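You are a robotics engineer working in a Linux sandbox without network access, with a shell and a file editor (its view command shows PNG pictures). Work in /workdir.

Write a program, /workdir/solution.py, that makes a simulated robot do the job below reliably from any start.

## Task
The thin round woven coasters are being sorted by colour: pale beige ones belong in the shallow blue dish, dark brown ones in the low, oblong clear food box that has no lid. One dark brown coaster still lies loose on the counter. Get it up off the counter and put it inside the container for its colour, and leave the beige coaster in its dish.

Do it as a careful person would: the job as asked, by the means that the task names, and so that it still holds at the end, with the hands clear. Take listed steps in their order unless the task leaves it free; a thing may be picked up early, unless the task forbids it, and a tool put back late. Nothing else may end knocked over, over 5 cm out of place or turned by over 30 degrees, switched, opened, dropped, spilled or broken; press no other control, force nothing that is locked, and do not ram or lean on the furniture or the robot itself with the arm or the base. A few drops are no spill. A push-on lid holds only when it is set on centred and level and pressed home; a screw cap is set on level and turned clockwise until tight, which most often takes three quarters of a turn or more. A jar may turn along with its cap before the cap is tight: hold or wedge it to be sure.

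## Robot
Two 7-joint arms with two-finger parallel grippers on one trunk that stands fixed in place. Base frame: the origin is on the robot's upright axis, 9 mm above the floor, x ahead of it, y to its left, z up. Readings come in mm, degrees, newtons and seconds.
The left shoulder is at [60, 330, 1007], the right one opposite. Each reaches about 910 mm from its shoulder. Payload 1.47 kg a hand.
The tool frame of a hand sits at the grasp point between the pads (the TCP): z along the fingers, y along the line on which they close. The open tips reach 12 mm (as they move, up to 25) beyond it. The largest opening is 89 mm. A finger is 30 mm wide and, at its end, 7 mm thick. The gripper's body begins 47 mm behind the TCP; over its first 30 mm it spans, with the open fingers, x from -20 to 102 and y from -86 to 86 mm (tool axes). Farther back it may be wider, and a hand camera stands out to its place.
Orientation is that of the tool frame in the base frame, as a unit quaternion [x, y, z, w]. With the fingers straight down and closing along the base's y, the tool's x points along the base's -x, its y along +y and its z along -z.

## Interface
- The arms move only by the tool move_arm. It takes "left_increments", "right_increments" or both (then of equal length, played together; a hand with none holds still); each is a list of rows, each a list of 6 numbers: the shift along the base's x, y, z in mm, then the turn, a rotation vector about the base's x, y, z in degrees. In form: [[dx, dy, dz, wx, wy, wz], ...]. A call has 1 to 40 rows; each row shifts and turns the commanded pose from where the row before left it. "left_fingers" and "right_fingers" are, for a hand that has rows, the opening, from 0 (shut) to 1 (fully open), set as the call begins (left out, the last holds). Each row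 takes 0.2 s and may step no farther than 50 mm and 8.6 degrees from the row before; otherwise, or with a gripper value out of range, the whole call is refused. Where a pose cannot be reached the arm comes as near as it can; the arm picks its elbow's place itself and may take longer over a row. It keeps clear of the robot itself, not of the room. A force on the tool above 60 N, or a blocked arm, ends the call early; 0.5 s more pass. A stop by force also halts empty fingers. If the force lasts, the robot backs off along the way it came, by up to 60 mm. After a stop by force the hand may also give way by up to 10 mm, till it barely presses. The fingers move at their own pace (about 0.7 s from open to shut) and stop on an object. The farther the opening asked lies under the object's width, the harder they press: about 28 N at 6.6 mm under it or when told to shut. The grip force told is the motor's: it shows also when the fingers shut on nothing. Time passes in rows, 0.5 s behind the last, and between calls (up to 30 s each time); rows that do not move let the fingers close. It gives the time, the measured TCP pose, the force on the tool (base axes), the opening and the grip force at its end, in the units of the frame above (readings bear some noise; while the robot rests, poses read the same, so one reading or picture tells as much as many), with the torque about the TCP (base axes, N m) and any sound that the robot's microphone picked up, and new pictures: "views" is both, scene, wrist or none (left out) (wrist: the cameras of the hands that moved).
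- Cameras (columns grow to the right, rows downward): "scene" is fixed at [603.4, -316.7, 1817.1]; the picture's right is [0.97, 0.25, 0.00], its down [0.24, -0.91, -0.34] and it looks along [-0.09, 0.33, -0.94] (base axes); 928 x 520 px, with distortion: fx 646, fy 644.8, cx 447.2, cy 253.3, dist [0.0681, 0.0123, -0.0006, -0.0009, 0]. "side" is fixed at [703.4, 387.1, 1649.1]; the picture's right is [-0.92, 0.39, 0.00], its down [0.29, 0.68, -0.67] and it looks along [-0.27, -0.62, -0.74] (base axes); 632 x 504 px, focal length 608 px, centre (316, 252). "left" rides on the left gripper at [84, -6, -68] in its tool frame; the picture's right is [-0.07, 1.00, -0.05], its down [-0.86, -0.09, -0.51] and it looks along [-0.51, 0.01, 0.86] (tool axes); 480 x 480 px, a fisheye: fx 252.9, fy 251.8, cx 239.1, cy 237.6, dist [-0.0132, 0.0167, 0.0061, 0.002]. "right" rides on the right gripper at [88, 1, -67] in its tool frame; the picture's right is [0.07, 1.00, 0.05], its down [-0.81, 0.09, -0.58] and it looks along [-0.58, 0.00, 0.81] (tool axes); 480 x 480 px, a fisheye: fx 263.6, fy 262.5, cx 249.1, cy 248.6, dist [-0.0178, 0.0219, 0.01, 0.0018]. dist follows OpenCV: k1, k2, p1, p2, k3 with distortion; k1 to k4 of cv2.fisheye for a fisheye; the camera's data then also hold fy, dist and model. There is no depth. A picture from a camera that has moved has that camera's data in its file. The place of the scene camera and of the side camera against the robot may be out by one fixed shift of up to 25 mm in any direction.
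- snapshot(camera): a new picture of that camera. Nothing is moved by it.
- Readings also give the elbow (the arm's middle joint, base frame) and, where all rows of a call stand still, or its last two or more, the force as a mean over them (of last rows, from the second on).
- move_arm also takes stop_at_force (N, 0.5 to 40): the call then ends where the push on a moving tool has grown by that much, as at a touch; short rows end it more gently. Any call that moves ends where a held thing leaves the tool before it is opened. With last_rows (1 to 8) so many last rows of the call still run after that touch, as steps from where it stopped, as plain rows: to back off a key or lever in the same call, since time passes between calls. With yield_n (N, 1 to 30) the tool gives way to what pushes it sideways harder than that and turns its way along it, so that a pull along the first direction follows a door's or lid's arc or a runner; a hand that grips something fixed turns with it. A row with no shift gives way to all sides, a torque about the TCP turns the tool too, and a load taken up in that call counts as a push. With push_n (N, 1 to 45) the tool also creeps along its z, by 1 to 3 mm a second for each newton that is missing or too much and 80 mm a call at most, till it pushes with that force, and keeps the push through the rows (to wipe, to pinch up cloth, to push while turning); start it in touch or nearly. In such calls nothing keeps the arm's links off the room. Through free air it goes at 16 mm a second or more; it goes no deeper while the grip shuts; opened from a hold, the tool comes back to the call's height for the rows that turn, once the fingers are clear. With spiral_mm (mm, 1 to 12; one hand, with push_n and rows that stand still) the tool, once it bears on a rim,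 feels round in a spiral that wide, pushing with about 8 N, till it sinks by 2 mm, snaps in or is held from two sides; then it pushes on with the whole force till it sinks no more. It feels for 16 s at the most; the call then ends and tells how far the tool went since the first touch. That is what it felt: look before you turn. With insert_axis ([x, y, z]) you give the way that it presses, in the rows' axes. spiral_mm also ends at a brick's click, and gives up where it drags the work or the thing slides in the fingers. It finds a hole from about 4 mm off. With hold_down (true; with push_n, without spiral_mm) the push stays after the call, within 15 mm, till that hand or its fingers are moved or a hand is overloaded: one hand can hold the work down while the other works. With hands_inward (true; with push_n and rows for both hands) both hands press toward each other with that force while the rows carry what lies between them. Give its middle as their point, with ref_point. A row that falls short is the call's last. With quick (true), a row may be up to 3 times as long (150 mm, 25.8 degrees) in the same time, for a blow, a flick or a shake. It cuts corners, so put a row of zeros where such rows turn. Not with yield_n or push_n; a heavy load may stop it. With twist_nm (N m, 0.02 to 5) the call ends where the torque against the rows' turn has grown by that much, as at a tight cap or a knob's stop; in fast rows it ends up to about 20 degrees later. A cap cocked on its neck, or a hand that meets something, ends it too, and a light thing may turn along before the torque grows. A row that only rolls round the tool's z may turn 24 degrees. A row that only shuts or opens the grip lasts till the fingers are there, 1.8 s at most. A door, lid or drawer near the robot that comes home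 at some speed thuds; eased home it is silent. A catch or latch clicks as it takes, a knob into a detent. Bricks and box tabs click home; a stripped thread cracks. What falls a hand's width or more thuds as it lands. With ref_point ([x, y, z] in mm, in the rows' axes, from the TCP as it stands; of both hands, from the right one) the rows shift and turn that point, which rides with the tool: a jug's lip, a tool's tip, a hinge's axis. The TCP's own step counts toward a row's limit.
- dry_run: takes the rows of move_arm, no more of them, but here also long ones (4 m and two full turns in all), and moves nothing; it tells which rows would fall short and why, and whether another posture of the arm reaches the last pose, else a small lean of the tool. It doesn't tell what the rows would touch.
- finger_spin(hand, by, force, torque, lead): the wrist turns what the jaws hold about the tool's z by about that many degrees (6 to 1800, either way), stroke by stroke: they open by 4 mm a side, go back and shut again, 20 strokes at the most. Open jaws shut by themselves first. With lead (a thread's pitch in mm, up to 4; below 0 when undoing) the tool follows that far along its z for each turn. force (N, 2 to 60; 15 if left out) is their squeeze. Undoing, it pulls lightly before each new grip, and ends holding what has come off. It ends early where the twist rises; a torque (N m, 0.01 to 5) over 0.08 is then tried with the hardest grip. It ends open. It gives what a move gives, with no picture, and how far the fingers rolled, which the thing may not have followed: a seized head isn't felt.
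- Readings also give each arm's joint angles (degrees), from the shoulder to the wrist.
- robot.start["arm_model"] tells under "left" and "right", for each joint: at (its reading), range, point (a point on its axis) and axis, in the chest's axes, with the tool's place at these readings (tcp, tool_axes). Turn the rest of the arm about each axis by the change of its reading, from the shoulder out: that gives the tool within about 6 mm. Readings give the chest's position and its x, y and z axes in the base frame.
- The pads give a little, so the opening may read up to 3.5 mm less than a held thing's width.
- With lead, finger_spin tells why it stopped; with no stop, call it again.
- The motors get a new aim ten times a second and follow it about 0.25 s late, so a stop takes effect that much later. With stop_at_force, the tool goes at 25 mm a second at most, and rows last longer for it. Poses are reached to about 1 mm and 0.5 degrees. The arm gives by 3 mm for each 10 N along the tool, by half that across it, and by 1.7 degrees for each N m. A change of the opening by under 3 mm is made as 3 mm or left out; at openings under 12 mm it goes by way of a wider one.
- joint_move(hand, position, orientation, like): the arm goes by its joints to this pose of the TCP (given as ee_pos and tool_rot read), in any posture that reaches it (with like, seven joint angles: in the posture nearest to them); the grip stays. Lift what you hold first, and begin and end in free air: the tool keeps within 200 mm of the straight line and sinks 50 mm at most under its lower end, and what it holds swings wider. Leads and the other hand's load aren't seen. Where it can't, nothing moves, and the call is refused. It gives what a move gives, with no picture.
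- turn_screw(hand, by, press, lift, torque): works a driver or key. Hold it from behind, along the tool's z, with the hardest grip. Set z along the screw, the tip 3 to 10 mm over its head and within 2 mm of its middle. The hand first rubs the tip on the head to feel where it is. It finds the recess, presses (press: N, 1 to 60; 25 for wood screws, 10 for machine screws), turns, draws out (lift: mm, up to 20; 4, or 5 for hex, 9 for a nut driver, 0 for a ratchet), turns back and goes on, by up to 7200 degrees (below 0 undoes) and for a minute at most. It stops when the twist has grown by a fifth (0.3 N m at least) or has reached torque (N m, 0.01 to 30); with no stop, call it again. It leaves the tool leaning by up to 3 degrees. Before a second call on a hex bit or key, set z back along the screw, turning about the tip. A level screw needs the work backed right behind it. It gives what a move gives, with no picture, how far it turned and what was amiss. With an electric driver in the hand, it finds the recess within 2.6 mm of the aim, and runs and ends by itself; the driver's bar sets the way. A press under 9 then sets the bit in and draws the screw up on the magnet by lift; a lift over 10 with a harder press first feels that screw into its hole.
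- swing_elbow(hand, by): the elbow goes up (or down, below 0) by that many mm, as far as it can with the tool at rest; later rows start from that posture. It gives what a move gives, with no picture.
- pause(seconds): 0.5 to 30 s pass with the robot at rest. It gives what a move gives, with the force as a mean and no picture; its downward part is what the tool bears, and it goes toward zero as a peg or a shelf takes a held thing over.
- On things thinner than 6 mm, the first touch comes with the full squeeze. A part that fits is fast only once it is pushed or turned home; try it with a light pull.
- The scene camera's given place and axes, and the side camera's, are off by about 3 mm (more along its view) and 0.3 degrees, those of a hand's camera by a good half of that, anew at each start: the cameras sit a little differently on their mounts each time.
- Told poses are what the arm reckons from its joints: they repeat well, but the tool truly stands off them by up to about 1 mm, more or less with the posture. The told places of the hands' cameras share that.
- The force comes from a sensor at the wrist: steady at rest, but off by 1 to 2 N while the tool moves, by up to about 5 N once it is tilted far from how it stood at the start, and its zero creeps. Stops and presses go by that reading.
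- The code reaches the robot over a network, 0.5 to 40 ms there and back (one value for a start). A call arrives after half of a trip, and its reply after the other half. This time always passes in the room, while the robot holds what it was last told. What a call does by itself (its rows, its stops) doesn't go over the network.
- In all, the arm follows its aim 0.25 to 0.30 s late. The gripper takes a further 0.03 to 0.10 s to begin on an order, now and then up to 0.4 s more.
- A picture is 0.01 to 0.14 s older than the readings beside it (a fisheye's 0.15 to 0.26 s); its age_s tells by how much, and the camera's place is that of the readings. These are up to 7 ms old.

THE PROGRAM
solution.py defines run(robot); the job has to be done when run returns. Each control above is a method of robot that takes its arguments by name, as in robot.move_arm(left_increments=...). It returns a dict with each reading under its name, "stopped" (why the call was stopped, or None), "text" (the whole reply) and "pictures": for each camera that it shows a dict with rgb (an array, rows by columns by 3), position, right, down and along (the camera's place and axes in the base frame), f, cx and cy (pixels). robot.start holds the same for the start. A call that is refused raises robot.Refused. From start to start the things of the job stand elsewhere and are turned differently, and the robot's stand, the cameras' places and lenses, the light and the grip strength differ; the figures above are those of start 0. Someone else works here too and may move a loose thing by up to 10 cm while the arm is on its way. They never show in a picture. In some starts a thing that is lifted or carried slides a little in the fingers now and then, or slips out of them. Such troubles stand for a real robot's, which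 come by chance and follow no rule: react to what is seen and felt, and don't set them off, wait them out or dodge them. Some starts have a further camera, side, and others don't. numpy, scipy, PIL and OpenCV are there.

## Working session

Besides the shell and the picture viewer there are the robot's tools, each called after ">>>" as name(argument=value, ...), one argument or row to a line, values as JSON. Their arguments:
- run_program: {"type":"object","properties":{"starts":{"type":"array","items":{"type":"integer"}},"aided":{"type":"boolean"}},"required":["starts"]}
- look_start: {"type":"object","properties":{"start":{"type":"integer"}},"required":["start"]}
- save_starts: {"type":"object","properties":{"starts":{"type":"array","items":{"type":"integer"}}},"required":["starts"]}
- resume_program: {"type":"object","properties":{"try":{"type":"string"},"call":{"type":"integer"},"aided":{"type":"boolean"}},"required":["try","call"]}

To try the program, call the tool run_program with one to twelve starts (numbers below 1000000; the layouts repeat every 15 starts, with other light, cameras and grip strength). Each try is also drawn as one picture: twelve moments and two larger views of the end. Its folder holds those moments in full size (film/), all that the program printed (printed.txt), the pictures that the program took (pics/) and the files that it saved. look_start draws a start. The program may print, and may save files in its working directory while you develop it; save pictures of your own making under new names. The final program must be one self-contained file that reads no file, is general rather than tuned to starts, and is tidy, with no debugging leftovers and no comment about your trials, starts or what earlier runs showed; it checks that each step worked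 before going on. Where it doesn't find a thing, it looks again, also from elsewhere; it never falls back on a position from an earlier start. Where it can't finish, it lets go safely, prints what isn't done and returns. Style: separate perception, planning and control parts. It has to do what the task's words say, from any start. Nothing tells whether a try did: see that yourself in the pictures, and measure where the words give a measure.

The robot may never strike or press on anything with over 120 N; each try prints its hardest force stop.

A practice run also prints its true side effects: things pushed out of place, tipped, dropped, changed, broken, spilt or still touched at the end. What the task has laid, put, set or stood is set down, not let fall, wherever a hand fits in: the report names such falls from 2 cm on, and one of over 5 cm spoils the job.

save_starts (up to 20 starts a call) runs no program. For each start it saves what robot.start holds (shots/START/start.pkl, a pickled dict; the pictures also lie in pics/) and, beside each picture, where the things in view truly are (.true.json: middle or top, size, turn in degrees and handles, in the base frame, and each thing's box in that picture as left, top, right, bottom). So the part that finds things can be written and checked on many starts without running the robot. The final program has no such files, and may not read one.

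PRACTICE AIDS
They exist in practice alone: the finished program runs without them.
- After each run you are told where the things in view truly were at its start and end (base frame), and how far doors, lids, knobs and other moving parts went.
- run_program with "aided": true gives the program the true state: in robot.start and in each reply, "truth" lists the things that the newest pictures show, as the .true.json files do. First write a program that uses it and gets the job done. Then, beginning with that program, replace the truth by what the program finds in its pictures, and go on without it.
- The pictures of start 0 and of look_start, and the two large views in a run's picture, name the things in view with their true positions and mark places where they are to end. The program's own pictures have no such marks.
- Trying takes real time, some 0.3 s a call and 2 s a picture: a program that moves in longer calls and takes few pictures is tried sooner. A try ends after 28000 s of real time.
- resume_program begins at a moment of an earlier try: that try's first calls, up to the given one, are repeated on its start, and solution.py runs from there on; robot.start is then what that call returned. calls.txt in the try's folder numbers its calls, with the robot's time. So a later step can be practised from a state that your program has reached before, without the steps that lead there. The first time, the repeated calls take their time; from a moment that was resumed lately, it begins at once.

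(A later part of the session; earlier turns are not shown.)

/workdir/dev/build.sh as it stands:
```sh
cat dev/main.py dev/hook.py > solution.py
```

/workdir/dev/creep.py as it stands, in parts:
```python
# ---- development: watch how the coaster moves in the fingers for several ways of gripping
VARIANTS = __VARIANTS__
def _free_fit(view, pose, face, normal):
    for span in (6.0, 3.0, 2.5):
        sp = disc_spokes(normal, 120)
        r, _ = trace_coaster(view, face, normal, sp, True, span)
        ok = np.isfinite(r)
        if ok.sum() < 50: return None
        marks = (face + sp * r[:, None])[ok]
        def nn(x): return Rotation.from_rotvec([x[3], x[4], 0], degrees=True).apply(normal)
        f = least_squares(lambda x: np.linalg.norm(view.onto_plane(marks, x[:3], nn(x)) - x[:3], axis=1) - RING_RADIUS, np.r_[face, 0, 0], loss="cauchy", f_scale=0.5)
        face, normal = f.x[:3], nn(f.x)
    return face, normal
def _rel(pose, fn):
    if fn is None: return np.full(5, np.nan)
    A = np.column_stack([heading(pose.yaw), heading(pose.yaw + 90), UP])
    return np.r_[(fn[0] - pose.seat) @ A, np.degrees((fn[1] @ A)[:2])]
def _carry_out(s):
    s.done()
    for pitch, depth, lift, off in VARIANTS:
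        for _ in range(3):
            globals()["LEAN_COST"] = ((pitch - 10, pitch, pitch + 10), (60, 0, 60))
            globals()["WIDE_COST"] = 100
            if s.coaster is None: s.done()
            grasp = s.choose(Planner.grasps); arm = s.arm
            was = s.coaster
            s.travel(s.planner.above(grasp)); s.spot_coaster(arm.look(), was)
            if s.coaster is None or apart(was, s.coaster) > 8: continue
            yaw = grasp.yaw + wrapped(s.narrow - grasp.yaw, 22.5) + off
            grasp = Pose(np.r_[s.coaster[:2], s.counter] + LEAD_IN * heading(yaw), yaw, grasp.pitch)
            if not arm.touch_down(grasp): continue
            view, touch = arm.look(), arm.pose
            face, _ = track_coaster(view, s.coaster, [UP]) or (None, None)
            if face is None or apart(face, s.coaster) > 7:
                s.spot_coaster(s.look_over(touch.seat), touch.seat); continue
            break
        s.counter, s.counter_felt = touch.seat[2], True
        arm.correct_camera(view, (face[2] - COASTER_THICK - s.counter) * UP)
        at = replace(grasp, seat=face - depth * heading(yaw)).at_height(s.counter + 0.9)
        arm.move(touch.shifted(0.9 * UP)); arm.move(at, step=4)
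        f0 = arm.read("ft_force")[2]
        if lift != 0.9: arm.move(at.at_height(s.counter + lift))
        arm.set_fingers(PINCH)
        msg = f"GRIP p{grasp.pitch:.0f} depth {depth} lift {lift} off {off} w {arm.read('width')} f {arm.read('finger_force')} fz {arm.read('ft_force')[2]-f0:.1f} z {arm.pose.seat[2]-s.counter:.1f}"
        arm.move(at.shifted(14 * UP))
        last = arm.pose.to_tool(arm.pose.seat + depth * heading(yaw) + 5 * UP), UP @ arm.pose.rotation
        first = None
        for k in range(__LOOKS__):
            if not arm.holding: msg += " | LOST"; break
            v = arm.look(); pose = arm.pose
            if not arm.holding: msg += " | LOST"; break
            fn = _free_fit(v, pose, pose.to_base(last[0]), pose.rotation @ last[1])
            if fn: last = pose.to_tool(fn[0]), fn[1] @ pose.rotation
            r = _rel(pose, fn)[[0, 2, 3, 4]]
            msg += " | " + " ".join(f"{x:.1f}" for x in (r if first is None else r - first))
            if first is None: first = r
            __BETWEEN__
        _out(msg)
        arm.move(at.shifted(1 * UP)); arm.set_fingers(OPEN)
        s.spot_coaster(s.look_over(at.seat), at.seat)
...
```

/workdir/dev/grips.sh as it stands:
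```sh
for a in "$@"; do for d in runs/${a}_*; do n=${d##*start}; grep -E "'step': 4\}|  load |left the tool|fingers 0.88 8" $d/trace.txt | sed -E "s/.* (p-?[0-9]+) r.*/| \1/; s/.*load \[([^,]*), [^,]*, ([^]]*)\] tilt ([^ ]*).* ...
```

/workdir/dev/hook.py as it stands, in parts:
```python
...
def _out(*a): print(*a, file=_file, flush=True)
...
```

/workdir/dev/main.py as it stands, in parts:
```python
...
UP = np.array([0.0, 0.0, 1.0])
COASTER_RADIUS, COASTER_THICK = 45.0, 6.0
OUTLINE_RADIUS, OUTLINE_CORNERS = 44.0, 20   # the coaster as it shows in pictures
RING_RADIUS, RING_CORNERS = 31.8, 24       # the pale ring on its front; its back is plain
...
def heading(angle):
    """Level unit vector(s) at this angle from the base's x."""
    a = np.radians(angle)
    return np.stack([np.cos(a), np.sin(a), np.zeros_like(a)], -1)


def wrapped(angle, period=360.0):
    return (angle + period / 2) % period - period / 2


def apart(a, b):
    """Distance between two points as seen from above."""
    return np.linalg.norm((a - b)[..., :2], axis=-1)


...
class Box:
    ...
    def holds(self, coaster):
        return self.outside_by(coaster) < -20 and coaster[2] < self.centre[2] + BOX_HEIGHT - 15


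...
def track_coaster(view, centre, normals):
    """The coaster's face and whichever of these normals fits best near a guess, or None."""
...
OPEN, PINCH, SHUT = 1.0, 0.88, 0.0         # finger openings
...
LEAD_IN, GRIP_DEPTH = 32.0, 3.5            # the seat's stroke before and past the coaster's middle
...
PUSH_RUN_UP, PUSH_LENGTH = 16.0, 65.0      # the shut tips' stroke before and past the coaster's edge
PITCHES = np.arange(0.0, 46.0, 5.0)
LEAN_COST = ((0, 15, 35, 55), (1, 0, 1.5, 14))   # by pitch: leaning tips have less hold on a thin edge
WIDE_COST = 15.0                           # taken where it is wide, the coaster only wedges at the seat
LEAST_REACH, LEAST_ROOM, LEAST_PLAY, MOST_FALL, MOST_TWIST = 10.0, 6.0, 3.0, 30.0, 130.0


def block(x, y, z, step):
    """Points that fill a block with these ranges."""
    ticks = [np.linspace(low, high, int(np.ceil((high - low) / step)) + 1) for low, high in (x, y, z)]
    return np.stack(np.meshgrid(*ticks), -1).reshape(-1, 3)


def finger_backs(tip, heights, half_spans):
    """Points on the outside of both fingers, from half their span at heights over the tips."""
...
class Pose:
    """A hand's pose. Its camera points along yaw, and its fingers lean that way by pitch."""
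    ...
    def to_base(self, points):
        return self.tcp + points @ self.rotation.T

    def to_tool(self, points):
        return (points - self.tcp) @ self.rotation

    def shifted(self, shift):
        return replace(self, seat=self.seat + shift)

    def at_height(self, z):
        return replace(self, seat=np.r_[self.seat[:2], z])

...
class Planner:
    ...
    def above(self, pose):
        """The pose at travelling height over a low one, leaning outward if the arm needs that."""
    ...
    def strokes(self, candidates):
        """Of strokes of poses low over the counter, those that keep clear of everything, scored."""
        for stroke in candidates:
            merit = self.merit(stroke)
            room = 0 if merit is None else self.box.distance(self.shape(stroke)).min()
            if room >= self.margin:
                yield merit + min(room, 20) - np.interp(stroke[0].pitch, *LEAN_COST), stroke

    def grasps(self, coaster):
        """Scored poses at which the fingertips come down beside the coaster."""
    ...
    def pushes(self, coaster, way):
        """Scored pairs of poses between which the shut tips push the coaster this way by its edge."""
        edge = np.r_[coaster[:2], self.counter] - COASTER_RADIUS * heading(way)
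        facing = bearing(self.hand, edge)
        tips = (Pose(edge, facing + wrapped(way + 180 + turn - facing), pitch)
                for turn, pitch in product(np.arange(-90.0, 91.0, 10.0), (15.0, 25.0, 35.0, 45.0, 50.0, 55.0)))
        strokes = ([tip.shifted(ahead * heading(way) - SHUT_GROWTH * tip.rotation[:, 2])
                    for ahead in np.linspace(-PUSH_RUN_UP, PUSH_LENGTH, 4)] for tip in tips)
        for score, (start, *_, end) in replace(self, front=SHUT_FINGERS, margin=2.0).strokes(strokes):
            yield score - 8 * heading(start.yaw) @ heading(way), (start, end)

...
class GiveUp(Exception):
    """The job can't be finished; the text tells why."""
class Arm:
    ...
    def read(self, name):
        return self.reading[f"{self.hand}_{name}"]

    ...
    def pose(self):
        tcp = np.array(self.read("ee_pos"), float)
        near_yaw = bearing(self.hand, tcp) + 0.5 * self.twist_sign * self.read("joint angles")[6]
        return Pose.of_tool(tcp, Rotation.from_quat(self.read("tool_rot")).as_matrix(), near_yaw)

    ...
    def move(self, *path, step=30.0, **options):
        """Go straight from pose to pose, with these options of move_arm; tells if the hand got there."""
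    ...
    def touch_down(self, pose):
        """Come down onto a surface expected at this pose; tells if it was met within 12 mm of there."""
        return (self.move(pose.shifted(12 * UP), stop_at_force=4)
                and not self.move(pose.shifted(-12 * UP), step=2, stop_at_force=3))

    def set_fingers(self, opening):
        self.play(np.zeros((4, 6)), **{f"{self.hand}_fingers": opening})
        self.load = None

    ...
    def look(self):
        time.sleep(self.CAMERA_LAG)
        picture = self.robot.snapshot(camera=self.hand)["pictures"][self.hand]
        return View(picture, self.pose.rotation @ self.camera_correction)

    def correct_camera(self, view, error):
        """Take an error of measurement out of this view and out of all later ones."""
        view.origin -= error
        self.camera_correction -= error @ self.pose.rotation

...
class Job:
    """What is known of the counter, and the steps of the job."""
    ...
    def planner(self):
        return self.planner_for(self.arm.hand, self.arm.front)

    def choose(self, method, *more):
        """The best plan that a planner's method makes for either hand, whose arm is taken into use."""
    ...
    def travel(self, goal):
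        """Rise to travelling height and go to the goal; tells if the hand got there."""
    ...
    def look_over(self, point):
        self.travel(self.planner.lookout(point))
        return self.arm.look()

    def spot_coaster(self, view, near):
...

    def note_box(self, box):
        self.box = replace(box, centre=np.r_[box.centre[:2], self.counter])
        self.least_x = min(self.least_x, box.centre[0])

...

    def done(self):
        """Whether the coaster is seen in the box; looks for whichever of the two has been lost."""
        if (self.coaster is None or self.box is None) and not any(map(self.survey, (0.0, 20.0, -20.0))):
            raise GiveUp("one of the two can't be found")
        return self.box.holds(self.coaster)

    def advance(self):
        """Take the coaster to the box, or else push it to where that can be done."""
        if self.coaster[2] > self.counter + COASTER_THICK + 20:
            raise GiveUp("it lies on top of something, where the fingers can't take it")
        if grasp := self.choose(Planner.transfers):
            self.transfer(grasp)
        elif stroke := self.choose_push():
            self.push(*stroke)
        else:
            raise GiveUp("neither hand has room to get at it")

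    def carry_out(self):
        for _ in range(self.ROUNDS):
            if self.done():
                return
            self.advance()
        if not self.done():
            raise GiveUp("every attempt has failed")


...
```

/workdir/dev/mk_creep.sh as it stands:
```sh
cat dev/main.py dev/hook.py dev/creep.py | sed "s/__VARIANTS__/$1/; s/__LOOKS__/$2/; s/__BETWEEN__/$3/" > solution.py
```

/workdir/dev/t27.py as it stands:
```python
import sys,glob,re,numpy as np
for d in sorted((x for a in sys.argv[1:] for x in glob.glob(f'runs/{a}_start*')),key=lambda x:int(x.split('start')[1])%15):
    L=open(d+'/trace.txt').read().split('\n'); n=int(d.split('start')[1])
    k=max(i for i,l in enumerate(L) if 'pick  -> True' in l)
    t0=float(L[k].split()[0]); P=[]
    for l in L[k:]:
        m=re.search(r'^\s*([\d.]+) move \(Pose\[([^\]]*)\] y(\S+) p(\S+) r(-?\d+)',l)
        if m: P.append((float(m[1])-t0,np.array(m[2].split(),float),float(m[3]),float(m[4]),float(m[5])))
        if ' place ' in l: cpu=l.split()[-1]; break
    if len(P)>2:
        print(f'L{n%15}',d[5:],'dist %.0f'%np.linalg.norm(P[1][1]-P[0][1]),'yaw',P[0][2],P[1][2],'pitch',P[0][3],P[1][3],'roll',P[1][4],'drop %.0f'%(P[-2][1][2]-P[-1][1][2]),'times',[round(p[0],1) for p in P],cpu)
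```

```bash
cd /workdir && python3 dev/sum.py 034; sh dev/grips.sh 034; python3 dev/t27.py 034
```

```text
034_start102 L12 l survey pick place free  end[-1.  0.  3.] | 
034_start103 L13 l survey pick place free  end[0. 1. 3.] | 
034_start105 L0 r survey pick place free  end[-2.  0.  3.] | 
034_start106 L1 l survey pick place free  end[-1.  0.  3.] | 
034_start107 L2 r survey pick place free  BOX[1. 0.] end[-1.  0.  3.] | 
034_start110 L5 l survey pick! put_back pick place free  coaster[607.0, 144.0]->[611.0, 219.0] end[0. 2. 3.] | 
034_start111 L6 l survey pick place free  end[ 4. -7.  3.] | 
034_start112 L7 l survey pick STOP: the held thing left the tool; the comma place! put_back pick place free  end[-2. -1.  3.] | 
034_start113 L8 r survey pick place free  end[0. 0. 3.] | 
034_start114 L9 l survey pick place free  end[-1.  1.  3.] | 
034_start116 L11 rl survey pick place free  end[8. 1. 3.] | 
034_start119 L14 r survey pick! put_back pick place free  coaster[641.0, 94.0]->[655.0, 36.0] end[6. 6. 3.] | 
L0 034_start105 | p30 88.4 23.6 x-8.71 z9.41 t30.0 
L1 034_start106 | p5 88.7 24.5 x-15.88 z6.65 t5.0 
L2 034_start107 | p35 88.4 26.3 x-11.01 z11.52 t35.0 
L5 034_start110 | p15 88.4 19.3 x-10.26 z6.66 t15.0 
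L6 034_start111 | p10 88.4 26.2 x-11.08 z6.82 t10.0 
L7 034_start112 | p0 88.4 23.6 SLIP | p5 88.4 27.0 x-14.43 z6.49 t5.0 
L8 034_start113 | p30 88.4 23.8 x-9.71 z9.11 t30.0 
L9 034_start114 | p35 88.4 25.9 x-9.13 z9.04 t35.0 
L11 034_start116 | p30 88.4 23.2 x-9.76 z10.19 t30.0 
L12 034_start102 | p5 88.3 26.4 x-11.73 z7.68 t5.0 
L13 034_start103 | p20 88.4 26.2 x-11.19 z7.21 t20.0 
L14 034_start119 | p20 88.3 26.0 x-10.1 z8.98 t20.0 
L0 034_start105 dist 241 yaw 45.0 36.0 pitch 30.0 15.0 roll -0.0 drop 72 times [2.4, 4.9, 6.6, 8.2] [0.21s]
L1 034_start106 dist 167 yaw 8.0 -83.0 pitch 5.0 5.0 roll 0.0 drop 63 times [1.7, 4.6, 6.1, 7.8] [0.31s]
L2 034_start107 dist 243 yaw 40.0 -26.0 pitch 35.0 26.0 roll 6.0 drop 66 times [2.4, 5.3, 7.1, 8.5] [0.20s]
L5 034_start110 dist 335 yaw -13.0 -93.0 pitch 15.0 17.0 roll 2.0 drop 64 times [1.7, 4.9, 6.5, 8.3] [0.29s]
L6 034_start111 dist 197 yaw 48.0 38.0 pitch 10.0 13.0 roll -9.0 drop 69 times [1.7, 3.8, 5.8, 7.4] [0.27s]
L7 034_start112 dist 163 yaw 52.0 -31.0 pitch 5.0 5.0 roll -0.0 drop 64 times [1.6, 4.4, 6.1, 7.8] [0.24s]
L8 034_start113 dist 286 yaw 28.0 31.0 pitch 30.0 15.0 roll -0.0 drop 72 times [2.5, 5.0, 6.7, 8.3] [0.21s]
L9 034_start114 dist 272 yaw 22.0 -59.0 pitch 35.0 26.0 roll 2.0 drop 69 times [1.6, 4.6, 6.3, 8.7] [0.18s]
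L11 034_start116 dist 146 yaw -97.0 -90.0 pitch 30.0 33.0 roll 9.0 drop 64 times [1.7, 3.5, 5.2, 6.7] [0.21s]
L12 034_start102 dist 222 yaw -9.0 -59.0 pitch 5.0 5.0 roll 0.0 drop 64 times [1.6, 3.8, 5.5, 7.1] [0.27s]
L13 034_start103 dist 156 yaw -43.0 -85.0 pitch 20.0 10.0 roll 0.0 drop 70 times [1.8, 3.9, 5.7, 7.4] [0.31s]
L14 034_start119 dist 222 yaw 15.0 -60.0 pitch 20.0 11.0 roll 7.0 drop 73 times [2.5, 5.4, 7.1, 8.9] [0.29s]
```

```bash
cd /workdir && grep -A22 "pick  -> True" runs/034_start112/trace.txt | cut -c1-190 | head -60; grep -A14 "pick  -> True" runs/034_start105/trace.txt | cut -c1-190
```

```text
  36.8 pick  -> True [0.04s]
       STOP stopped in row 5 (left hand): the held thing left the tool; the commanded pose is now the measured one [([631.8, 143.1, 1011.8], [0.0, 0.0, -0.1], [0.02, 0.01, -0.01])]
  38.4 move (Pose[ 619.   136.1 1002.1] y29 p-0 r-0){'step': 18} -> False [0.00s]
  38.4 place  -> False [0.10s]
       fingers 1.0 88.8 0.0
  40.0 put_back  -> None [0.00s]
  42.2 move (Pose[ 538.5  163.7 1011.5] y-19 p15 r0) -> True [0.00s]
       true coaster [620.0, 137.0, 921.0] tilt 0
       true box [612.0, -32.0, 922.0] 59.0
  42.2 find_coaster  -> [619.39, 139.42, 922.88] [0.02s]
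       hand left
  42.2 choose  -> Pose[639.8 164.1 918.3] y50 p5 r0 [0.45s]
  45.5 move (Pose[ 639.8  164.1 1001.4] y50 p5 r0) -> True [0.00s]
       true coaster [620.0, 137.0, 921.0] tilt 0
       true box [612.0, -32.0, 922.0] 59.0
  45.5 find_coaster  -> [617.43, 138.48, 923.86] [0.02s]
  45.5 approach  -> Pose[637.4 163.5 918.3] y51 p5 r0 [0.32s]
  49.4 move (Pose[637.4 163.5 930.3] y51 p5 r0){'stop_at_force': 4} -> True [0.00s]
       STOP stopped in row 8 (left hand): the force on the tool changed by as much as was asked; the commanded pose now li [([645.5, 174.4, 931.8], [0.1, 0.0, 0.7], [0.0, 0.04, 0.01])]
  51.5 move (Pose[637.4 163.5 906.3] y51 p5 r0){'step': 2, 'stop_at_force': 3} -> False [0.00s]
       true coaster [620.0, 137.0, 921.0] tilt 0
       true box [612.0, -32.0, 922.0] 59.0
  51.5 track_coaster  -> ([618.06, 137.87, 924.04], [0.0, 0.0, 1.0]) [0.00s]
--
  57.0 pick  -> True [0.03s]
  58.6 move (Pose[ 616.5  135.2 1002.2] y52 p5 r0){'step': 18} -> True [0.00s]
  61.4 move (Pose[ 608.7  -27.6 1002.1] y-31 p5 r-0) -> True [0.01s]
       true coaster [610.0, -29.0, 1005.0] tilt 0
       true box [612.0, -32.0, 922.0] 59.0
  61.4 track_coaster  -> ([609.98, -26.23, 1008.6], [0.0, 0.0, 1.0]) [0.11s]
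       load [-14.43, -0.0, 6.49] tilt 5.0 camera [0.04, 2.21, -0.01]
  61.4 track_box  -> Box[609.5 -32.1 918.5] 59.2 [0.01s]
  63.1 move (Pose[609.4 -32.1 997.1] y-30 p5 r-0, Pose[609.4 -32.1 961.6] y-30 p5 r-0){'step': 20} -> True [0.00s]
  64.8 move (Pose[609.4 -32.1 933. ] y-31 p5 r-0){'stop_at_force': 4} -> True [0.00s]
  64.8 place  -> True [0.24s]
       fingers 1.0 88.8 0.1
  66.8 move (Pose[609.  -32.1 941.1] y-31 p5 r-0) -> True [0.00s]
       fingers 0.88 77.9 0.1
       fingers 1.0 88.8 0.0
  69.9 let_go  -> None [0.01s]
  71.2 move (Pose[ 609.7  -32.5 1001.6] y-31 p5 r-0){'step': 18} -> True [0.00s]
  72.3 move (Pose[ 538.5   14.6 1011.7] y-33 p15 r0) -> True [0.00s]
       true coaster [610.0, -33.0, 925.0] tilt 0
       true box [612.0, -32.0, 922.0] 59.0
  72.3 find_box  -> (0.85, Box[610.3 -31.4 915.7] 59.4) [0.15s]
  72.3 find_coaster  -> [608.62, -31.76, 926.55] [0.02s]
  76.0 move (Pose[ 430.  330. 1207.] y0 p55 r0) -> True [0.00s]
  37.7 pick  -> True [0.04s]
  40.1 move (Pose[759.6 -28.6 995.6] y45 p30 r-0){'step': 18} -> True [0.00s]
  42.6 move (Pose[ 567.6 -173.8 1008. ] y36 p15 r-0) -> True [0.00s]
       true coaster [571.0, -173.0, 1009.0] tilt 15
       true box [571.0, -172.0, 915.0] 126.0
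  42.6 track_coaster  -> ([572.01, -171.76, 1012.57], [0.21, 0.15, 0.97]) [0.07s]
       load [-8.71, -0.0, 9.41] tilt 30.0 camera [-2.73, -0.33, 4.71]
  42.6 track_box  -> Box[ 569.7 -170.   912. ] 125.7 [0.01s]
  44.3 move (Pose[ 566.  -172.8 1002.4] y36 p15 r0, Pose[ 566.  -172.8  955. ] y36 p15 r0){'step': 20} -> True [0.00s]
  45.9 move (Pose[ 566.  -172.8  930.3] y36 p15 r-0){'stop_at_force': 4} -> True [0.00s]
  45.9 place  -> True [0.21s]
       fingers 1.0 88.8 0.0
  47.9 move (Pose[ 566.2 -172.9  939.3] y36 p15 r0) -> True [0.00s]
       fingers 0.88 77.9 0.1
       fingers 1.0 88.8 0.0
```

```bash
cd /workdir && python3 - <<'E'
s=open('dev/main.py').read()
def rep(a,b):
    global s
    assert s.count(a)==1,(s.count(a),a)
    s=s.replace(a,b)
def between(a,b,new):
    global s
    i=s.index(a); j=s.index(b,i)
    s=s[:i]+new+s[j:]
rep('OUTLINE_RADIUS, OUTLINE_CORNERS = 44.0, 20   # the coaster as it shows in pictures','EDGE_RADIUS, EDGE_CORNERS = 44.0, 20       # the coaster\'s outline as it shows in pictures')
s=s.replace('OUTLINE_RADIUS','EDGE_RADIUS').replace('OUTLINE_CORNERS','EDGE_CORNERS')
rep('''        tips = (Pose(edge, facing + wrapped(way + 180 + turn - facing), pitch)
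                for turn, pitch in product(np.arange(-90.0, 91.0, 10.0), (15.0, 25.0, 35.0, 45.0, 50.0, 55.0)))''',
'''        tips = (Pose(edge, facing + wrapped(way + 180 + turn - facing), pitch)
                for turn, pitch in product(np.arange(-90.0, 91.0, 10.0), PUSH_PITCHES))''')
between('PITCHES = np.arange','\n\ndef block(','''PITCHES = np.arange(0.0, 46.0, 5.0)
PUSH_PITCHES = (15.0, 25.0, 35.0, 45.0, 50.0, 55.0)

LEAST_REACH = 10.0                         # stretch that the arm keeps in reserve
LEAST_ROOM, LEAST_PLAY = 6.0, 3.0          # clearance on the counter, and inside the box
MOST_FALL = 30.0                           # of the coaster's middle, when it is let go at a slant
MOST_TWIST = 130.0                         # of the hand against the arm's heading

# Leaning tips have less hold on a thin edge: pitches, and what they take off a plan's score.
LEAN_COST = ((0, 15, 35, 55), (1, 0, 1.5, 14))
# Taken across its corners, the coaster doesn't go fully between the jaws.
WIDE_COST = 15.0
''')
rep('''    def note_box(self, box):
''','''    def note_box(self, box):
        """Keep this place for the box, at the counter's height as it is now known."""
''')
between('    def done(self):','    def advance(self):','''    # The job

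    def locate(self):
        if not any(map(self.survey, (0.0, 20.0, -20.0))):
            raise GiveUp("one of the two can't be found")

    def done(self):
        """Whether the coaster is seen in the box; looks for whichever of the two has been lost."""
        if self.coaster is None or self.box is None:
            self.locate()
        return self.box.holds(self.coaster)

''')
rep('''        for _ in range(self.ROUNDS):
            if self.done():
                return
            self.advance()
''','''        for attempt in range(self.ROUNDS):
            if self.done():
                return
            if attempt % 4 == 3:           # what stands round about may have been moved as well
                self.locate()
            self.advance()
''')
open('dev/main.py','w').write(s)
E
awk 'length>110{print FILENAME": "FNR": "length}' dev/main.py; python3 -m pyflakes dev/main.py 2>&1 | head; sh dev/build.sh; cp dev/main.py dev/main_v7.py
```

```text
python3.13: No module named pyflakes
```

>>> run_program(
  starts=[120,121,122,123,124,125,126,127,128,129,130,131],
  aided=true,
)

```text
start 120: the program ran to its end; ended at 79 s after 45 calls; force stops 0; side effects: none; picture: runs/035_start120/film.png
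truly, at the start (base frame, mm): woven coaster middle [762.0, -27.0, 914.0], turned -79.0 degrees; foodbox top [571.0, -172.0, 915.0], turned 126.0 degrees; food box middle [571.0, -172.0, 944.0], turned 126.0 degrees
truly, at the end (base frame, mm): woven coaster middle [569.0, -172.0, 918.0], turned -111.0 degrees; foodbox top [571.0, -172.0, 915.0], turned 126.0 degrees; food box middle [571.0, -172.0, 944.0], turned 126.0 degrees
The dark coaster has been set down in the food box.

start 121: the program ran to its end; ended at 73 s after 41 calls; force stops 0; side effects: none; picture: runs/035_start121/film.png
truly, at the start (base frame, mm): woven coaster middle [600.0, 250.0, 932.0], turned 128.0 degrees; foodbox top [668.0, 96.0, 933.0], turned -173.0 degrees
truly, at the end (base frame, mm): woven coaster middle [668.0, 94.0, 936.0], turned 152.0 degrees; foodbox top [668.0, 96.0, 933.0], turned -173.0 degrees; woven coaster middle [699.0, 495.0, 942.0], turned -85.0 degrees; shallow dish middle [699.0, 495.0, 944.0], turned -85.0 degrees; back left burner knob middle [544.0, -475.0, 837.0], turned to 0.0 degrees (shut 0.0, open 180.0); food box middle [668.0, 96.0, 961.0], turned -173.0 degrees
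truly, parts that move: back left burner knob turns from 0 (shut) to 180 (open) degrees: 0 at the start, 0 to 0 on the way, 0 at the end
The dark coaster has been set down in the food box.

start 122: the program ran to its end; ended at 64 s after 34 calls; force stops 0; side effects: coaster was dropped, not set down; woven coaster was let fall 6 cm into its place; picture: runs/035_start122/film.png
truly, at the start (base frame, mm): woven coaster middle [682.0, 147.0, 928.0], turned 30.0 degrees; foodbox top [762.0, -87.0, 929.0], turned -116.0 degrees
truly, at the end (base frame, mm): woven coaster middle [772.0, -57.0, 932.0], turned -12.0 degrees; foodbox top [761.0, -86.0, 929.0], turned -115.0 degrees
Not done properly: the dark coaster lies in the food box, but it slipped and fell in.

start 123: the program ran to its end; ended at 59 s after 32 calls; force stops 0; side effects: none; picture: runs/035_start123/film.png
truly, at the start (base frame, mm): woven coaster middle [597.0, 258.0, 918.0], turned -171.0 degrees; foodbox top [648.0, -18.0, 919.0], turned -106.0 degrees; food box middle [648.0, -18.0, 947.0], turned -106.0 degrees
truly, at the end (base frame, mm): woven coaster middle [648.0, -18.0, 922.0], turned -117.0 degrees; foodbox top [648.0, -18.0, 919.0], turned -106.0 degrees; woven coaster middle [627.0, 397.0, 928.0], turned -88.0 degrees; shallow dish middle [627.0, 397.0, 930.0], turned -88.0 degrees; back left burner knob middle [471.0, -502.0, 823.0], turned to 0.0 degrees (shut 0.0, open 180.0)
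truly, parts that move: back left burner knob turns from 0 (shut) to 180 (open) degrees: 0 at the start, 0 to 0 on the way, 0 at the end
The dark coaster has been set down in the food box.

start 124: the program ran to its end; ended at 60 s after 32 calls; force stops 0; side effects: none; picture: runs/035_start124/film.png
truly, at the start (base frame, mm): woven coaster middle [680.0, 101.0, 932.0], turned 69.0 degrees; foodbox top [750.0, -74.0, 933.0], turned -37.0 degrees
truly, at the end (base frame, mm): woven coaster middle [749.0, -73.0, 936.0], turned 132.0 degrees; foodbox top [750.0, -74.0, 933.0], turned -37.0 degrees; woven coaster middle [744.0, 366.0, 942.0], turned -89.0 degrees; shallow dish middle [744.0, 366.0, 944.0], turned -89.0 degrees
The dark coaster has been set down in the food box.

start 125: the program ran to its end; ended at 105 s after 68 calls; force stops 0; side effects: coaster tipped; woven coaster was let fall 4 cm into its place; picture: runs/035_start125/film.png
truly, at the start (base frame, mm): woven coaster middle [607.0, 144.0, 925.0], turned -92.0 degrees; foodbox top [596.0, -119.0, 926.0], turned -4.0 degrees; food box middle [596.0, -119.0, 955.0], turned -4.0 degrees
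truly, at the end (base frame, mm): woven coaster middle [625.0, -55.0, 965.0], turned -148.0 degrees; foodbox top [596.0, -120.0, 926.0], turned -4.0 degrees; food box middle [596.0, -120.0, 955.0], turned -4.0 degrees
truly, parts that move: igniter button slides from 0 (shut) to 4 (open) mm: -0 at the start, -0 to -0 on the way, -0 at the end; back left burner knob turns from 0 (shut) to 180 (open) degrees: 0 at the start, 0 to 0 on the way, 0 at the end; front left burner knob turns from 0 (shut) to 180 (open) degrees: 0 at the start, 0 to 0 on the way, 0 at the end
Not done: the dark coaster is not seen in the food box: one of the two can't be found.

start 126: the program ran to its end; ended at 75 s after 41 calls; force stops 0; side effects: none; picture: runs/035_start126/film.png
truly, at the start (base frame, mm): woven coaster middle [653.0, 214.0, 924.0], turned -168.0 degrees; foodbox top [706.0, 35.0, 925.0], turned -52.0 degrees
truly, at the end (base frame, mm): woven coaster middle [706.0, 36.0, 928.0], turned -133.0 degrees; foodbox top [706.0, 35.0, 925.0], turned -52.0 degrees; woven coaster middle [656.0, 488.0, 934.0], turned -84.0 degrees; shallow dish middle [656.0, 488.0, 936.0], turned -84.0 degrees; back left burner knob middle [524.0, -519.0, 829.0], turned to 0.0 degrees (shut 0.0, open 180.0)
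truly, parts that move: back left burner knob turns from 0 (shut) to 180 (open) degrees: 0 at the start, 0 to 0 on the way, 0 at the end; blender pulse button slides from 0 (shut) to 4 (open) mm: -0 at the start, -0 to -0 on the way, -0 at the end
The dark coaster has been set down in the food box.

start 127: the program ran to its end; ended at 72 s after 41 calls; force stops 0; side effects: none; picture: runs/035_start127/film.png
truly, at the start (base frame, mm): woven coaster middle [623.0, 135.0, 921.0], turned 84.0 degrees; foodbox top [612.0, -32.0, 922.0], turned 59.0 degrees; food box middle [612.0, -32.0, 951.0], turned 59.0 degrees
truly, at the end (base frame, mm): woven coaster middle [612.0, -33.0, 925.0], turned 25.0 degrees; foodbox top [612.0, -32.0, 922.0], turned 59.0 degrees; woven coaster middle [740.0, 392.0, 932.0], turned -95.0 degrees; shallow dish middle [740.0, 392.0, 933.0], turned -95.0 degrees
The dark coaster has been set down in the food box.

start 128: the program ran to its end; ended at 58 s after 32 calls; force stops 0; side effects: none; picture: runs/035_start128/film.png
truly, at the start (base frame, mm): woven coaster middle [642.0, 152.0, 919.0], turned -29.0 degrees; foodbox top [693.0, -129.0, 920.0], turned -59.0 degrees; food box middle [693.0, -129.0, 948.0], turned -59.0 degrees
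truly, at the end (base frame, mm): woven coaster middle [691.0, -130.0, 923.0], turned -26.0 degrees; foodbox top [693.0, -129.0, 920.0], turned -59.0 degrees; food box middle [693.0, -129.0, 948.0], turned -59.0 degrees
The dark coaster has been set down in the food box.

start 129: the program ran to its end; ended at 76 s after 41 calls; force stops 0; side effects: none; picture: runs/035_start129/film.png
truly, at the start (base frame, mm): woven coaster middle [779.0, 96.0, 932.0], turned -124.0 degrees; foodbox top [641.0, -143.0, 933.0], turned -150.0 degrees; food box middle [641.0, -143.0, 962.0], turned -150.0 degrees
truly, at the end (base frame, mm): woven coaster middle [641.0, -142.0, 936.0], turned -138.0 degrees; foodbox top [641.0, -143.0, 933.0], turned -150.0 degrees; food box middle [641.0, -143.0, 962.0], turned -150.0 degrees
truly, parts that move: blender pulse button slides from 0 (shut) to 4 (open) mm: -0 at the start, -0 to -0 on the way, -0 at the end
The dark coaster has been set down in the food box.

start 130: the program ran to its end; ended at 60 s after 32 calls; force stops 0; side effects: none; picture: runs/035_start130/film.png
truly, at the start (base frame, mm): woven coaster middle [811.0, 138.0, 922.0], turned -75.0 degrees; foodbox top [692.0, -116.0, 923.0], turned 76.0 degrees; food box middle [692.0, -116.0, 951.0], turned 76.0 degrees
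truly, at the end (base frame, mm): woven coaster middle [691.0, -116.0, 926.0], turned -70.0 degrees; foodbox top [692.0, -116.0, 923.0], turned 76.0 degrees; food box middle [692.0, -116.0, 951.0], turned 76.0 degrees
The dark coaster has been set down in the food box.

start 131: the program ran to its end; ended at 67 s after 33 calls; force stops 0; side effects: none; picture: runs/035_start131/film.png
truly, at the start (base frame, mm): woven coaster middle [679.0, 104.0, 931.0], turned -176.0 degrees; foodbox top [711.0, -35.0, 932.0], turned -180.0 degrees
truly, at the end (base frame, mm): woven coaster middle [718.0, -33.0, 935.0], turned -168.0 degrees; foodbox top [711.0, -35.0, 932.0], turned -180.0 degrees
The dark coaster has been set down in the food box.
```

```bash
cd /workdir && python3 dev/sum.py 035; sh dev/grips.sh 035
```

```text
035_start120 L0 r survey pick STOP: the held thing left the tool; the comma place! put_back pick place free  coaster[762.0, -27.0]->[751.0, -14.0] end[-2.  0.  3.] | 
035_start121 L1 l survey pick! put_back pick place free  coaster[600.0, 250.0]->[689.0, 220.0] end[ 0. -2.  3.] | 
035_start122 L2 r survey pick! put_back pick STOP: the held thing left the tool; the comma place! put_back  coaster[682.0, 147.0]->[647.0, 211.0] BOX[-1.  1.] end[11. 29.  3.] |  in the food box, but it slipped and fell in.
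035_start123 L3 l survey pick place free  end[0. 0. 3.] | 
035_start124 L4 r survey pick place free  end[-1.  1.  3.] | 
035_start125 L5 lr survey pick! put_back pick STOP: the held thing left the tool; the comma place! put_back survey! survey! survey! put_back  coaster[607.0, 144.0]->[612.0, 74.0] BOX[ 0. -1.] end[29. 65. 39.] |  the food box: one of the two can't be found.
035_start126 L6 l survey pick! put_back pick place free  coaster[653.0, 214.0]->[556.0, 238.0] end[0. 1. 3.] | 
035_start127 L7 l survey pick! put_back pick place free  coaster[623.0, 135.0]->[710.0, 111.0] end[ 0. -1.  3.] | 
035_start128 L8 r survey pick place free  end[-2. -1.  3.] | 
035_start129 L9 l survey pick! put_back pick place free  coaster[779.0, 96.0]->[722.0, 54.0] end[0. 1. 3.] | 
035_start130 L10 l survey pick place free  end[-1.  0.  3.] | 
035_start131 L11 rl survey pick place free  end[7. 2. 3.] | 
L0 035_start120 | p30 88.5 23.1 SLIP | p35 88.5 23.2 x-10.21 z8.77 t35.0 
L1 035_start121 | p0 88.8 23.6 x-12.28 z5.87 t-0.0 
L2 035_start122 | p40 88.5 17.7 SLIP 
L3 035_start123 | p10 88.4 23.0 x-13.53 z8.27 t10.0 
L4 035_start124 | p35 88.5 19.2 x-8.38 z8.98 t35.0 
L5 035_start125 | p15 88.5 26.1 SLIP 
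L6 035_start126 | p15 88.3 23.7 x-13.11 z7.36 t15.0 
L7 035_start127 | p20 88.6 25.9 x-12.57 z11.1 t20.0 
L8 035_start128 | p30 88.4 25.9 x-9.6 z9.48 t30.0 
L9 035_start129 | p25 88.3 23.2 x-9.92 z8.03 t25.0 
L10 035_start130 | p30 88.4 24.9 x-10.14 z8.7 t30.0 
L11 035_start131 | p35 88.4 20.7 x-9.05 z9.79 t35.0 
```

```bash
cd /workdir && for n in 120 122 125; do echo == $n; grep -m1 -B3 -A10 "pick  -> True" runs/035_start$n/trace.txt | cut -c1-200; done
```

```text
== 120
  35.2 move (Pose[758.6 -27.2 912.1] y45 p30 r0){'step': 4} -> True [0.01s]
  36.8 move (Pose[758.6 -27.2 910.1] y45 p30 r0) -> True [0.00s]
       fingers 0.88 88.5 23.1
  38.4 pick  -> True [0.04s]
       STOP stopped in row 5 (right hand): the held thing left the tool; the commanded pose is now the measured one [([763.8, -22.5, 1010.5], [0.2, -0.4, 0.1], [0.05, 0.04, 0.02])]
  40.5 move (Pose[759.2 -27.9 994.7] y45 p30 r0){'step': 18} -> False [0.00s]
  40.5 place  -> False [0.11s]
       fingers 1.0 88.9 0.0
  42.8 put_back  -> None [0.00s]
  44.5 move (Pose[ 681.   -61.6 1004.2] y23 p15 r0) -> True [0.00s]
       true coaster [751.0, -14.0, 914.0] tilt 0
       true box [571.0, -172.0, 915.0] 126.0
       true coaster [811.0, 209.0, 925.0] tilt 0
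  44.5 find_coaster  -> [750.21, -11.19, 916.89] [0.02s]
== 122
  48.7 move (Pose[644.5 208.3 926.9] y43 p40 r0){'step': 4} -> True [0.00s]
  50.3 move (Pose[644.5 208.3 924.9] y43 p40 r0) -> True [0.00s]
       fingers 0.88 88.5 17.7
  51.8 pick  -> True [0.04s]
  53.6 move (Pose[ 643.9  209.3 1009.8] y44 p41 r0){'step': 18} -> True [0.00s]
       STOP stopped in row 11 (right hand): the held thing left the tool; the commanded pose is now the measured one [([766.0, -90.0, 1037.0], [0.9, -1.1, 0.2], [0.17, 0.11, 0.04])]
  56.3 move (Pose[ 758.9  -85.1 1020.3] y-25 p27 r2) -> False [0.00s]
  56.3 place  -> False [0.10s]
       fingers 1.0 88.5 0.0
  57.8 put_back  -> None [0.00s]
  60.0 move (Pose[ 678.9 -113.8 1019. ] y19 p15 r0) -> True [0.00s]
       true coaster [772.0, -57.0, 932.0] tilt 0
       true box [761.0, -86.0, 929.0] -115.0
  60.0 find_coaster  -> [771.51, -56.9, 935.44] [0.03s]
== 125
  48.8 move (Pose[610.3  74.9 924.1] y-34 p15 r0){'step': 4} -> True [0.00s]
  49.6 move (Pose[610.3  74.9 922.1] y-34 p15 r0) -> True [0.00s]
       fingers 0.88 88.5 26.1
  51.2 pick  -> True [0.04s]
  52.9 move (Pose[ 610.1   74.6 1006.8] y-34 p15 r0){'step': 18} -> True [0.00s]
       STOP stopped in row 8 (left hand): the held thing left the tool; the commanded pose is now the measured one [([606.2, -85.2, 1027.6], [0.2, -0.1, -0.4], [0.0, 0.01, 0.01])]
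  55.0 move (Pose[ 604.7 -116.4 1016.4] y-94 p10 r11) -> False [0.00s]
  55.0 place  -> False [0.15s]
       fingers 1.0 88.9 0.2
  56.6 put_back  -> None [0.00s]
  58.8 move (Pose[ 537.7  -22.  1016.2] y-36 p15 r0) -> True [0.00s]
       true coaster [625.0, -55.0, 965.0] tilt 70
       true box [596.0, -120.0, 926.0] -4.0
  58.8 find_coaster  -> None [0.04s]
```

View /workdir/runs/035_start125/film.png

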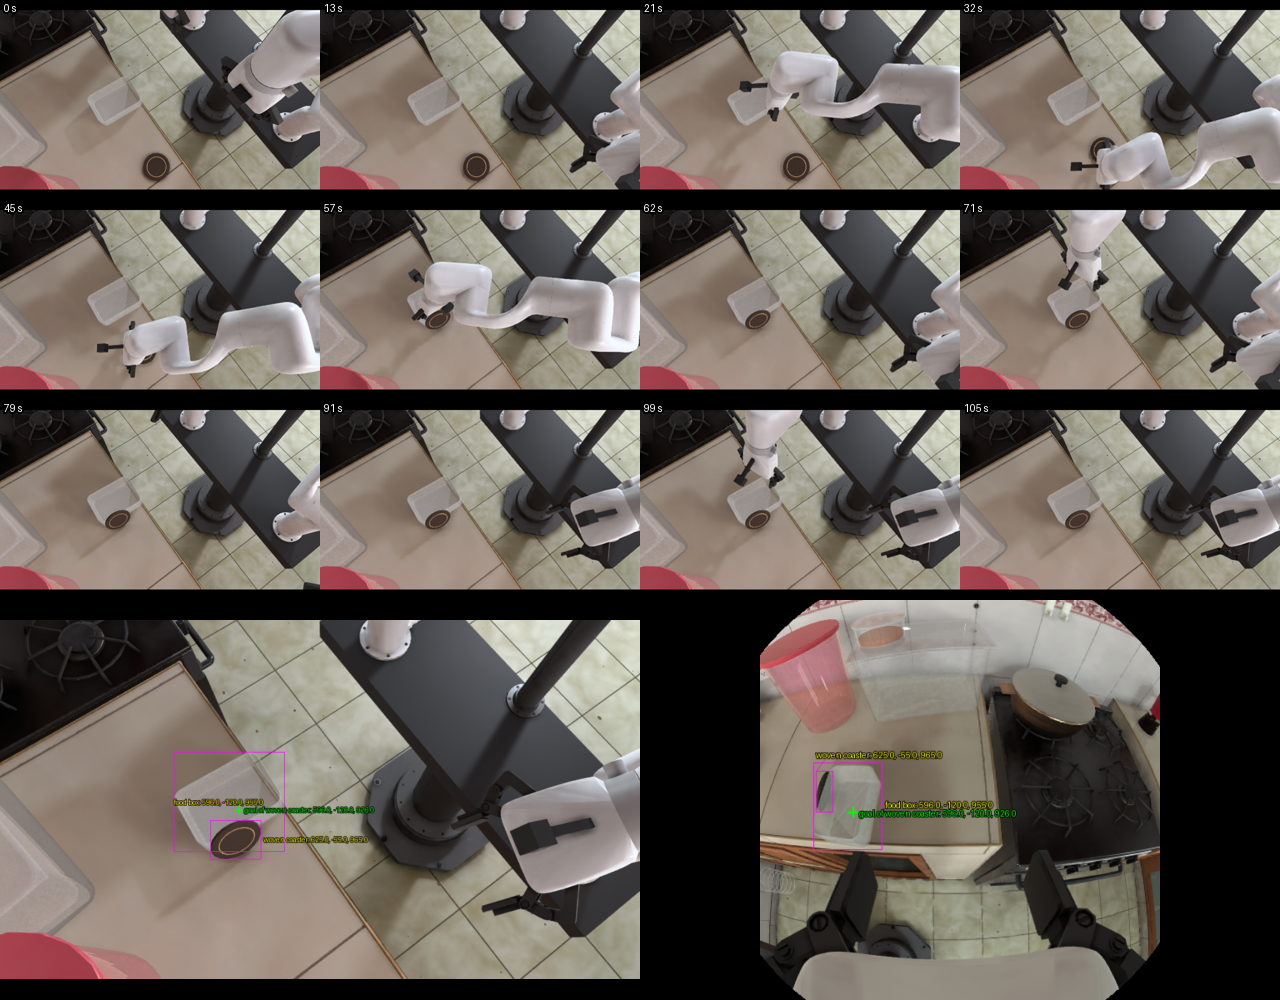

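```bash
cd /workdir && python3 - <<'E'
c=open('dev/creep.py').read()
head=c[c.index('def _free_fit'):c.index('def _carry_out')]
open('dev/rock.py','w').write('\nVARIANTS = __VARIANTS__\n'+head+'''
def _carry_out(s):
    s.done()
    for pitch, *strokes in VARIANTS:
        for _ in range(3):
            globals()["LEAN_COST"] = ((pitch - 10, pitch, pitch + 10), (60, 0, 60))
            globals()["WIDE_COST"] = 100
            if s.coaster is None: s.done()
            def opts(pl, c):
                for sc, g in pl.grasps(c):
                    if g.pitch != pitch: continue
                    at = g.shifted(-35 * heading(g.yaw))
                    for s2, _ in pl.strokes([[replace(at, pitch=p) for p in (pitch, min(strokes), max(strokes))]]): yield sc + s2, g
            grasp = s.choose(opts); arm = s.arm
            if grasp is None: break
            was = s.coaster
            s.travel(s.planner.above(grasp)); s.spot_coaster(arm.look(), was)
            if s.coaster is None or apart(was, s.coaster) > 8: continue
            yaw = grasp.yaw + wrapped(s.narrow - grasp.yaw, 22.5)
            grasp = Pose(np.r_[s.coaster[:2], s.counter] + LEAD_IN * heading(yaw), yaw, grasp.pitch)
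            if not arm.touch_down(grasp): continue
            view, touch = arm.look(), arm.pose
            face, _ = track_coaster(view, s.coaster, [UP]) or (None, None)
            if face is None or apart(face, s.coaster) > 7:
                s.spot_coaster(s.look_over(touch.seat), touch.seat); continue
            break
        if grasp is None: _out("ROCK none", pitch, strokes); continue
        s.counter, s.counter_felt = touch.seat[2], True
        arm.correct_camera(view, (face[2] - COASTER_THICK - s.counter) * UP)
        at = replace(grasp, seat=face - GRIP_DEPTH * heading(yaw)).at_height(s.counter + 1)
        arm.move(touch.shifted(UP)); arm.move(at, step=4); arm.move(at.at_height(s.counter - 1))
        arm.set_fingers(PINCH)
        last = arm.pose.to_tool(arm.pose.seat + GRIP_DEPTH * heading(yaw) + 5.5 * UP), UP @ arm.pose.rotation
        for p in [None] + strokes:
            if p is not None: arm.move(replace(at, pitch=p).shifted(__LIFT__ * UP))
            v = arm.look(); pose = arm.pose
            if not arm.holding: _out("ROCK LOST"); break
            fn = _free_fit(v, pose, pose.to_base(last[0]), UP)
            if fn: last = pose.to_tool(fn[0]), fn[1] @ pose.rotation
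            _out("ROCK", "   " if p is not None else "new", f"p{pose.pitch:.0f} z {pose.seat[2]-s.counter:.1f} w {arm.read('width')} f {arm.read('finger_force')} F {arm.read('ft_force')}", "along,up,tilt,roll", _rel(pose, fn)[[0, 2, 3, 4]], "tool", last[0][[0, 2]], "t", arm.reading["time"])
        arm.set_fingers(OPEN)
        arm.move(arm.pose.shifted(9 * UP)); arm.set_fingers(PINCH); _out("ROCK     stuck" if arm.holding else "ROCK     free"); arm.set_fingers(OPEN)
        s.spot_coaster(s.look_over(at.seat), at.seat)
Job.carry_out = _carry_out
''')
E
cat > dev/mk_rock.sh <<'E'
cat dev/main.py dev/hook.py dev/rock.py | sed "s/__VARIANTS__/$1/; s/__LIFT__/$2/" > solution.py
E
sh dev/mk_rock.sh "[[5,35,5,35,5],[35,5,35,5,35],[20,45,20,45,20]]" 0.5
```

```text
(no output)
```

>>> run_program(
  starts=[113,102,107],
  aided=true,
)

```text
start 113: the program ran to its end; ended at 139 s after 95 calls; force stops 0; side effects: none; picture: runs/036_start113/film.png
truly, at the start (base frame, mm): woven coaster middle [642.0, 152.0, 919.0], turned -29.0 degrees; foodbox top [693.0, -129.0, 920.0], turned -59.0 degrees
truly, at the end (base frame, mm): woven coaster middle [718.0, 183.0, 919.0], turned -28.0 degrees; foodbox top [693.0, -129.0, 920.0], turned -59.0 degrees; food box middle [693.0, -129.0, 948.0], turned -59.0 degrees
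Not done properly: the dark coaster lies in the food box, but it slipped and fell in.

start 102: the program ran to its end; ended at 118 s after 86 calls; force stops 0; side effects: none; picture: runs/036_start102/film.png
truly, at the start (base frame, mm): woven coaster middle [625.0, 212.0, 932.0], turned -180.0 degrees; foodbox top [624.0, -13.0, 933.0], turned -150.0 degrees; food box middle [624.0, -13.0, 961.0], turned -150.0 degrees
truly, at the end (base frame, mm): woven coaster middle [615.0, 207.0, 932.0], turned -179.0 degrees; foodbox top [624.0, -13.0, 933.0], turned -150.0 degrees; back left burner knob middle [541.0, -511.0, 837.0], turned to 0.0 degrees (shut 0.0, open 180.0)
truly, parts that move: back left burner knob turns from 0 (shut) to 180 (open) degrees: 0 at the start, 0 to 0 on the way, 0 at the end
Not done properly: the dark coaster lies in the food box, but it slipped and fell in.

start 107: the program ran to its end; ended at 135 s after 95 calls; force stops 0; side effects: none; picture: runs/036_start107/film.png
truly, at the start (base frame, mm): woven coaster middle [682.0, 147.0, 928.0], turned 30.0 degrees; foodbox top [762.0, -87.0, 929.0], turned -116.0 degrees
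truly, at the end (base frame, mm): woven coaster middle [642.0, 96.0, 928.0], turned 26.0 degrees; foodbox top [762.0, -87.0, 929.0], turned -116.0 degrees
Not done properly: the dark coaster lies in the food box, but it slipped and fell in.
```

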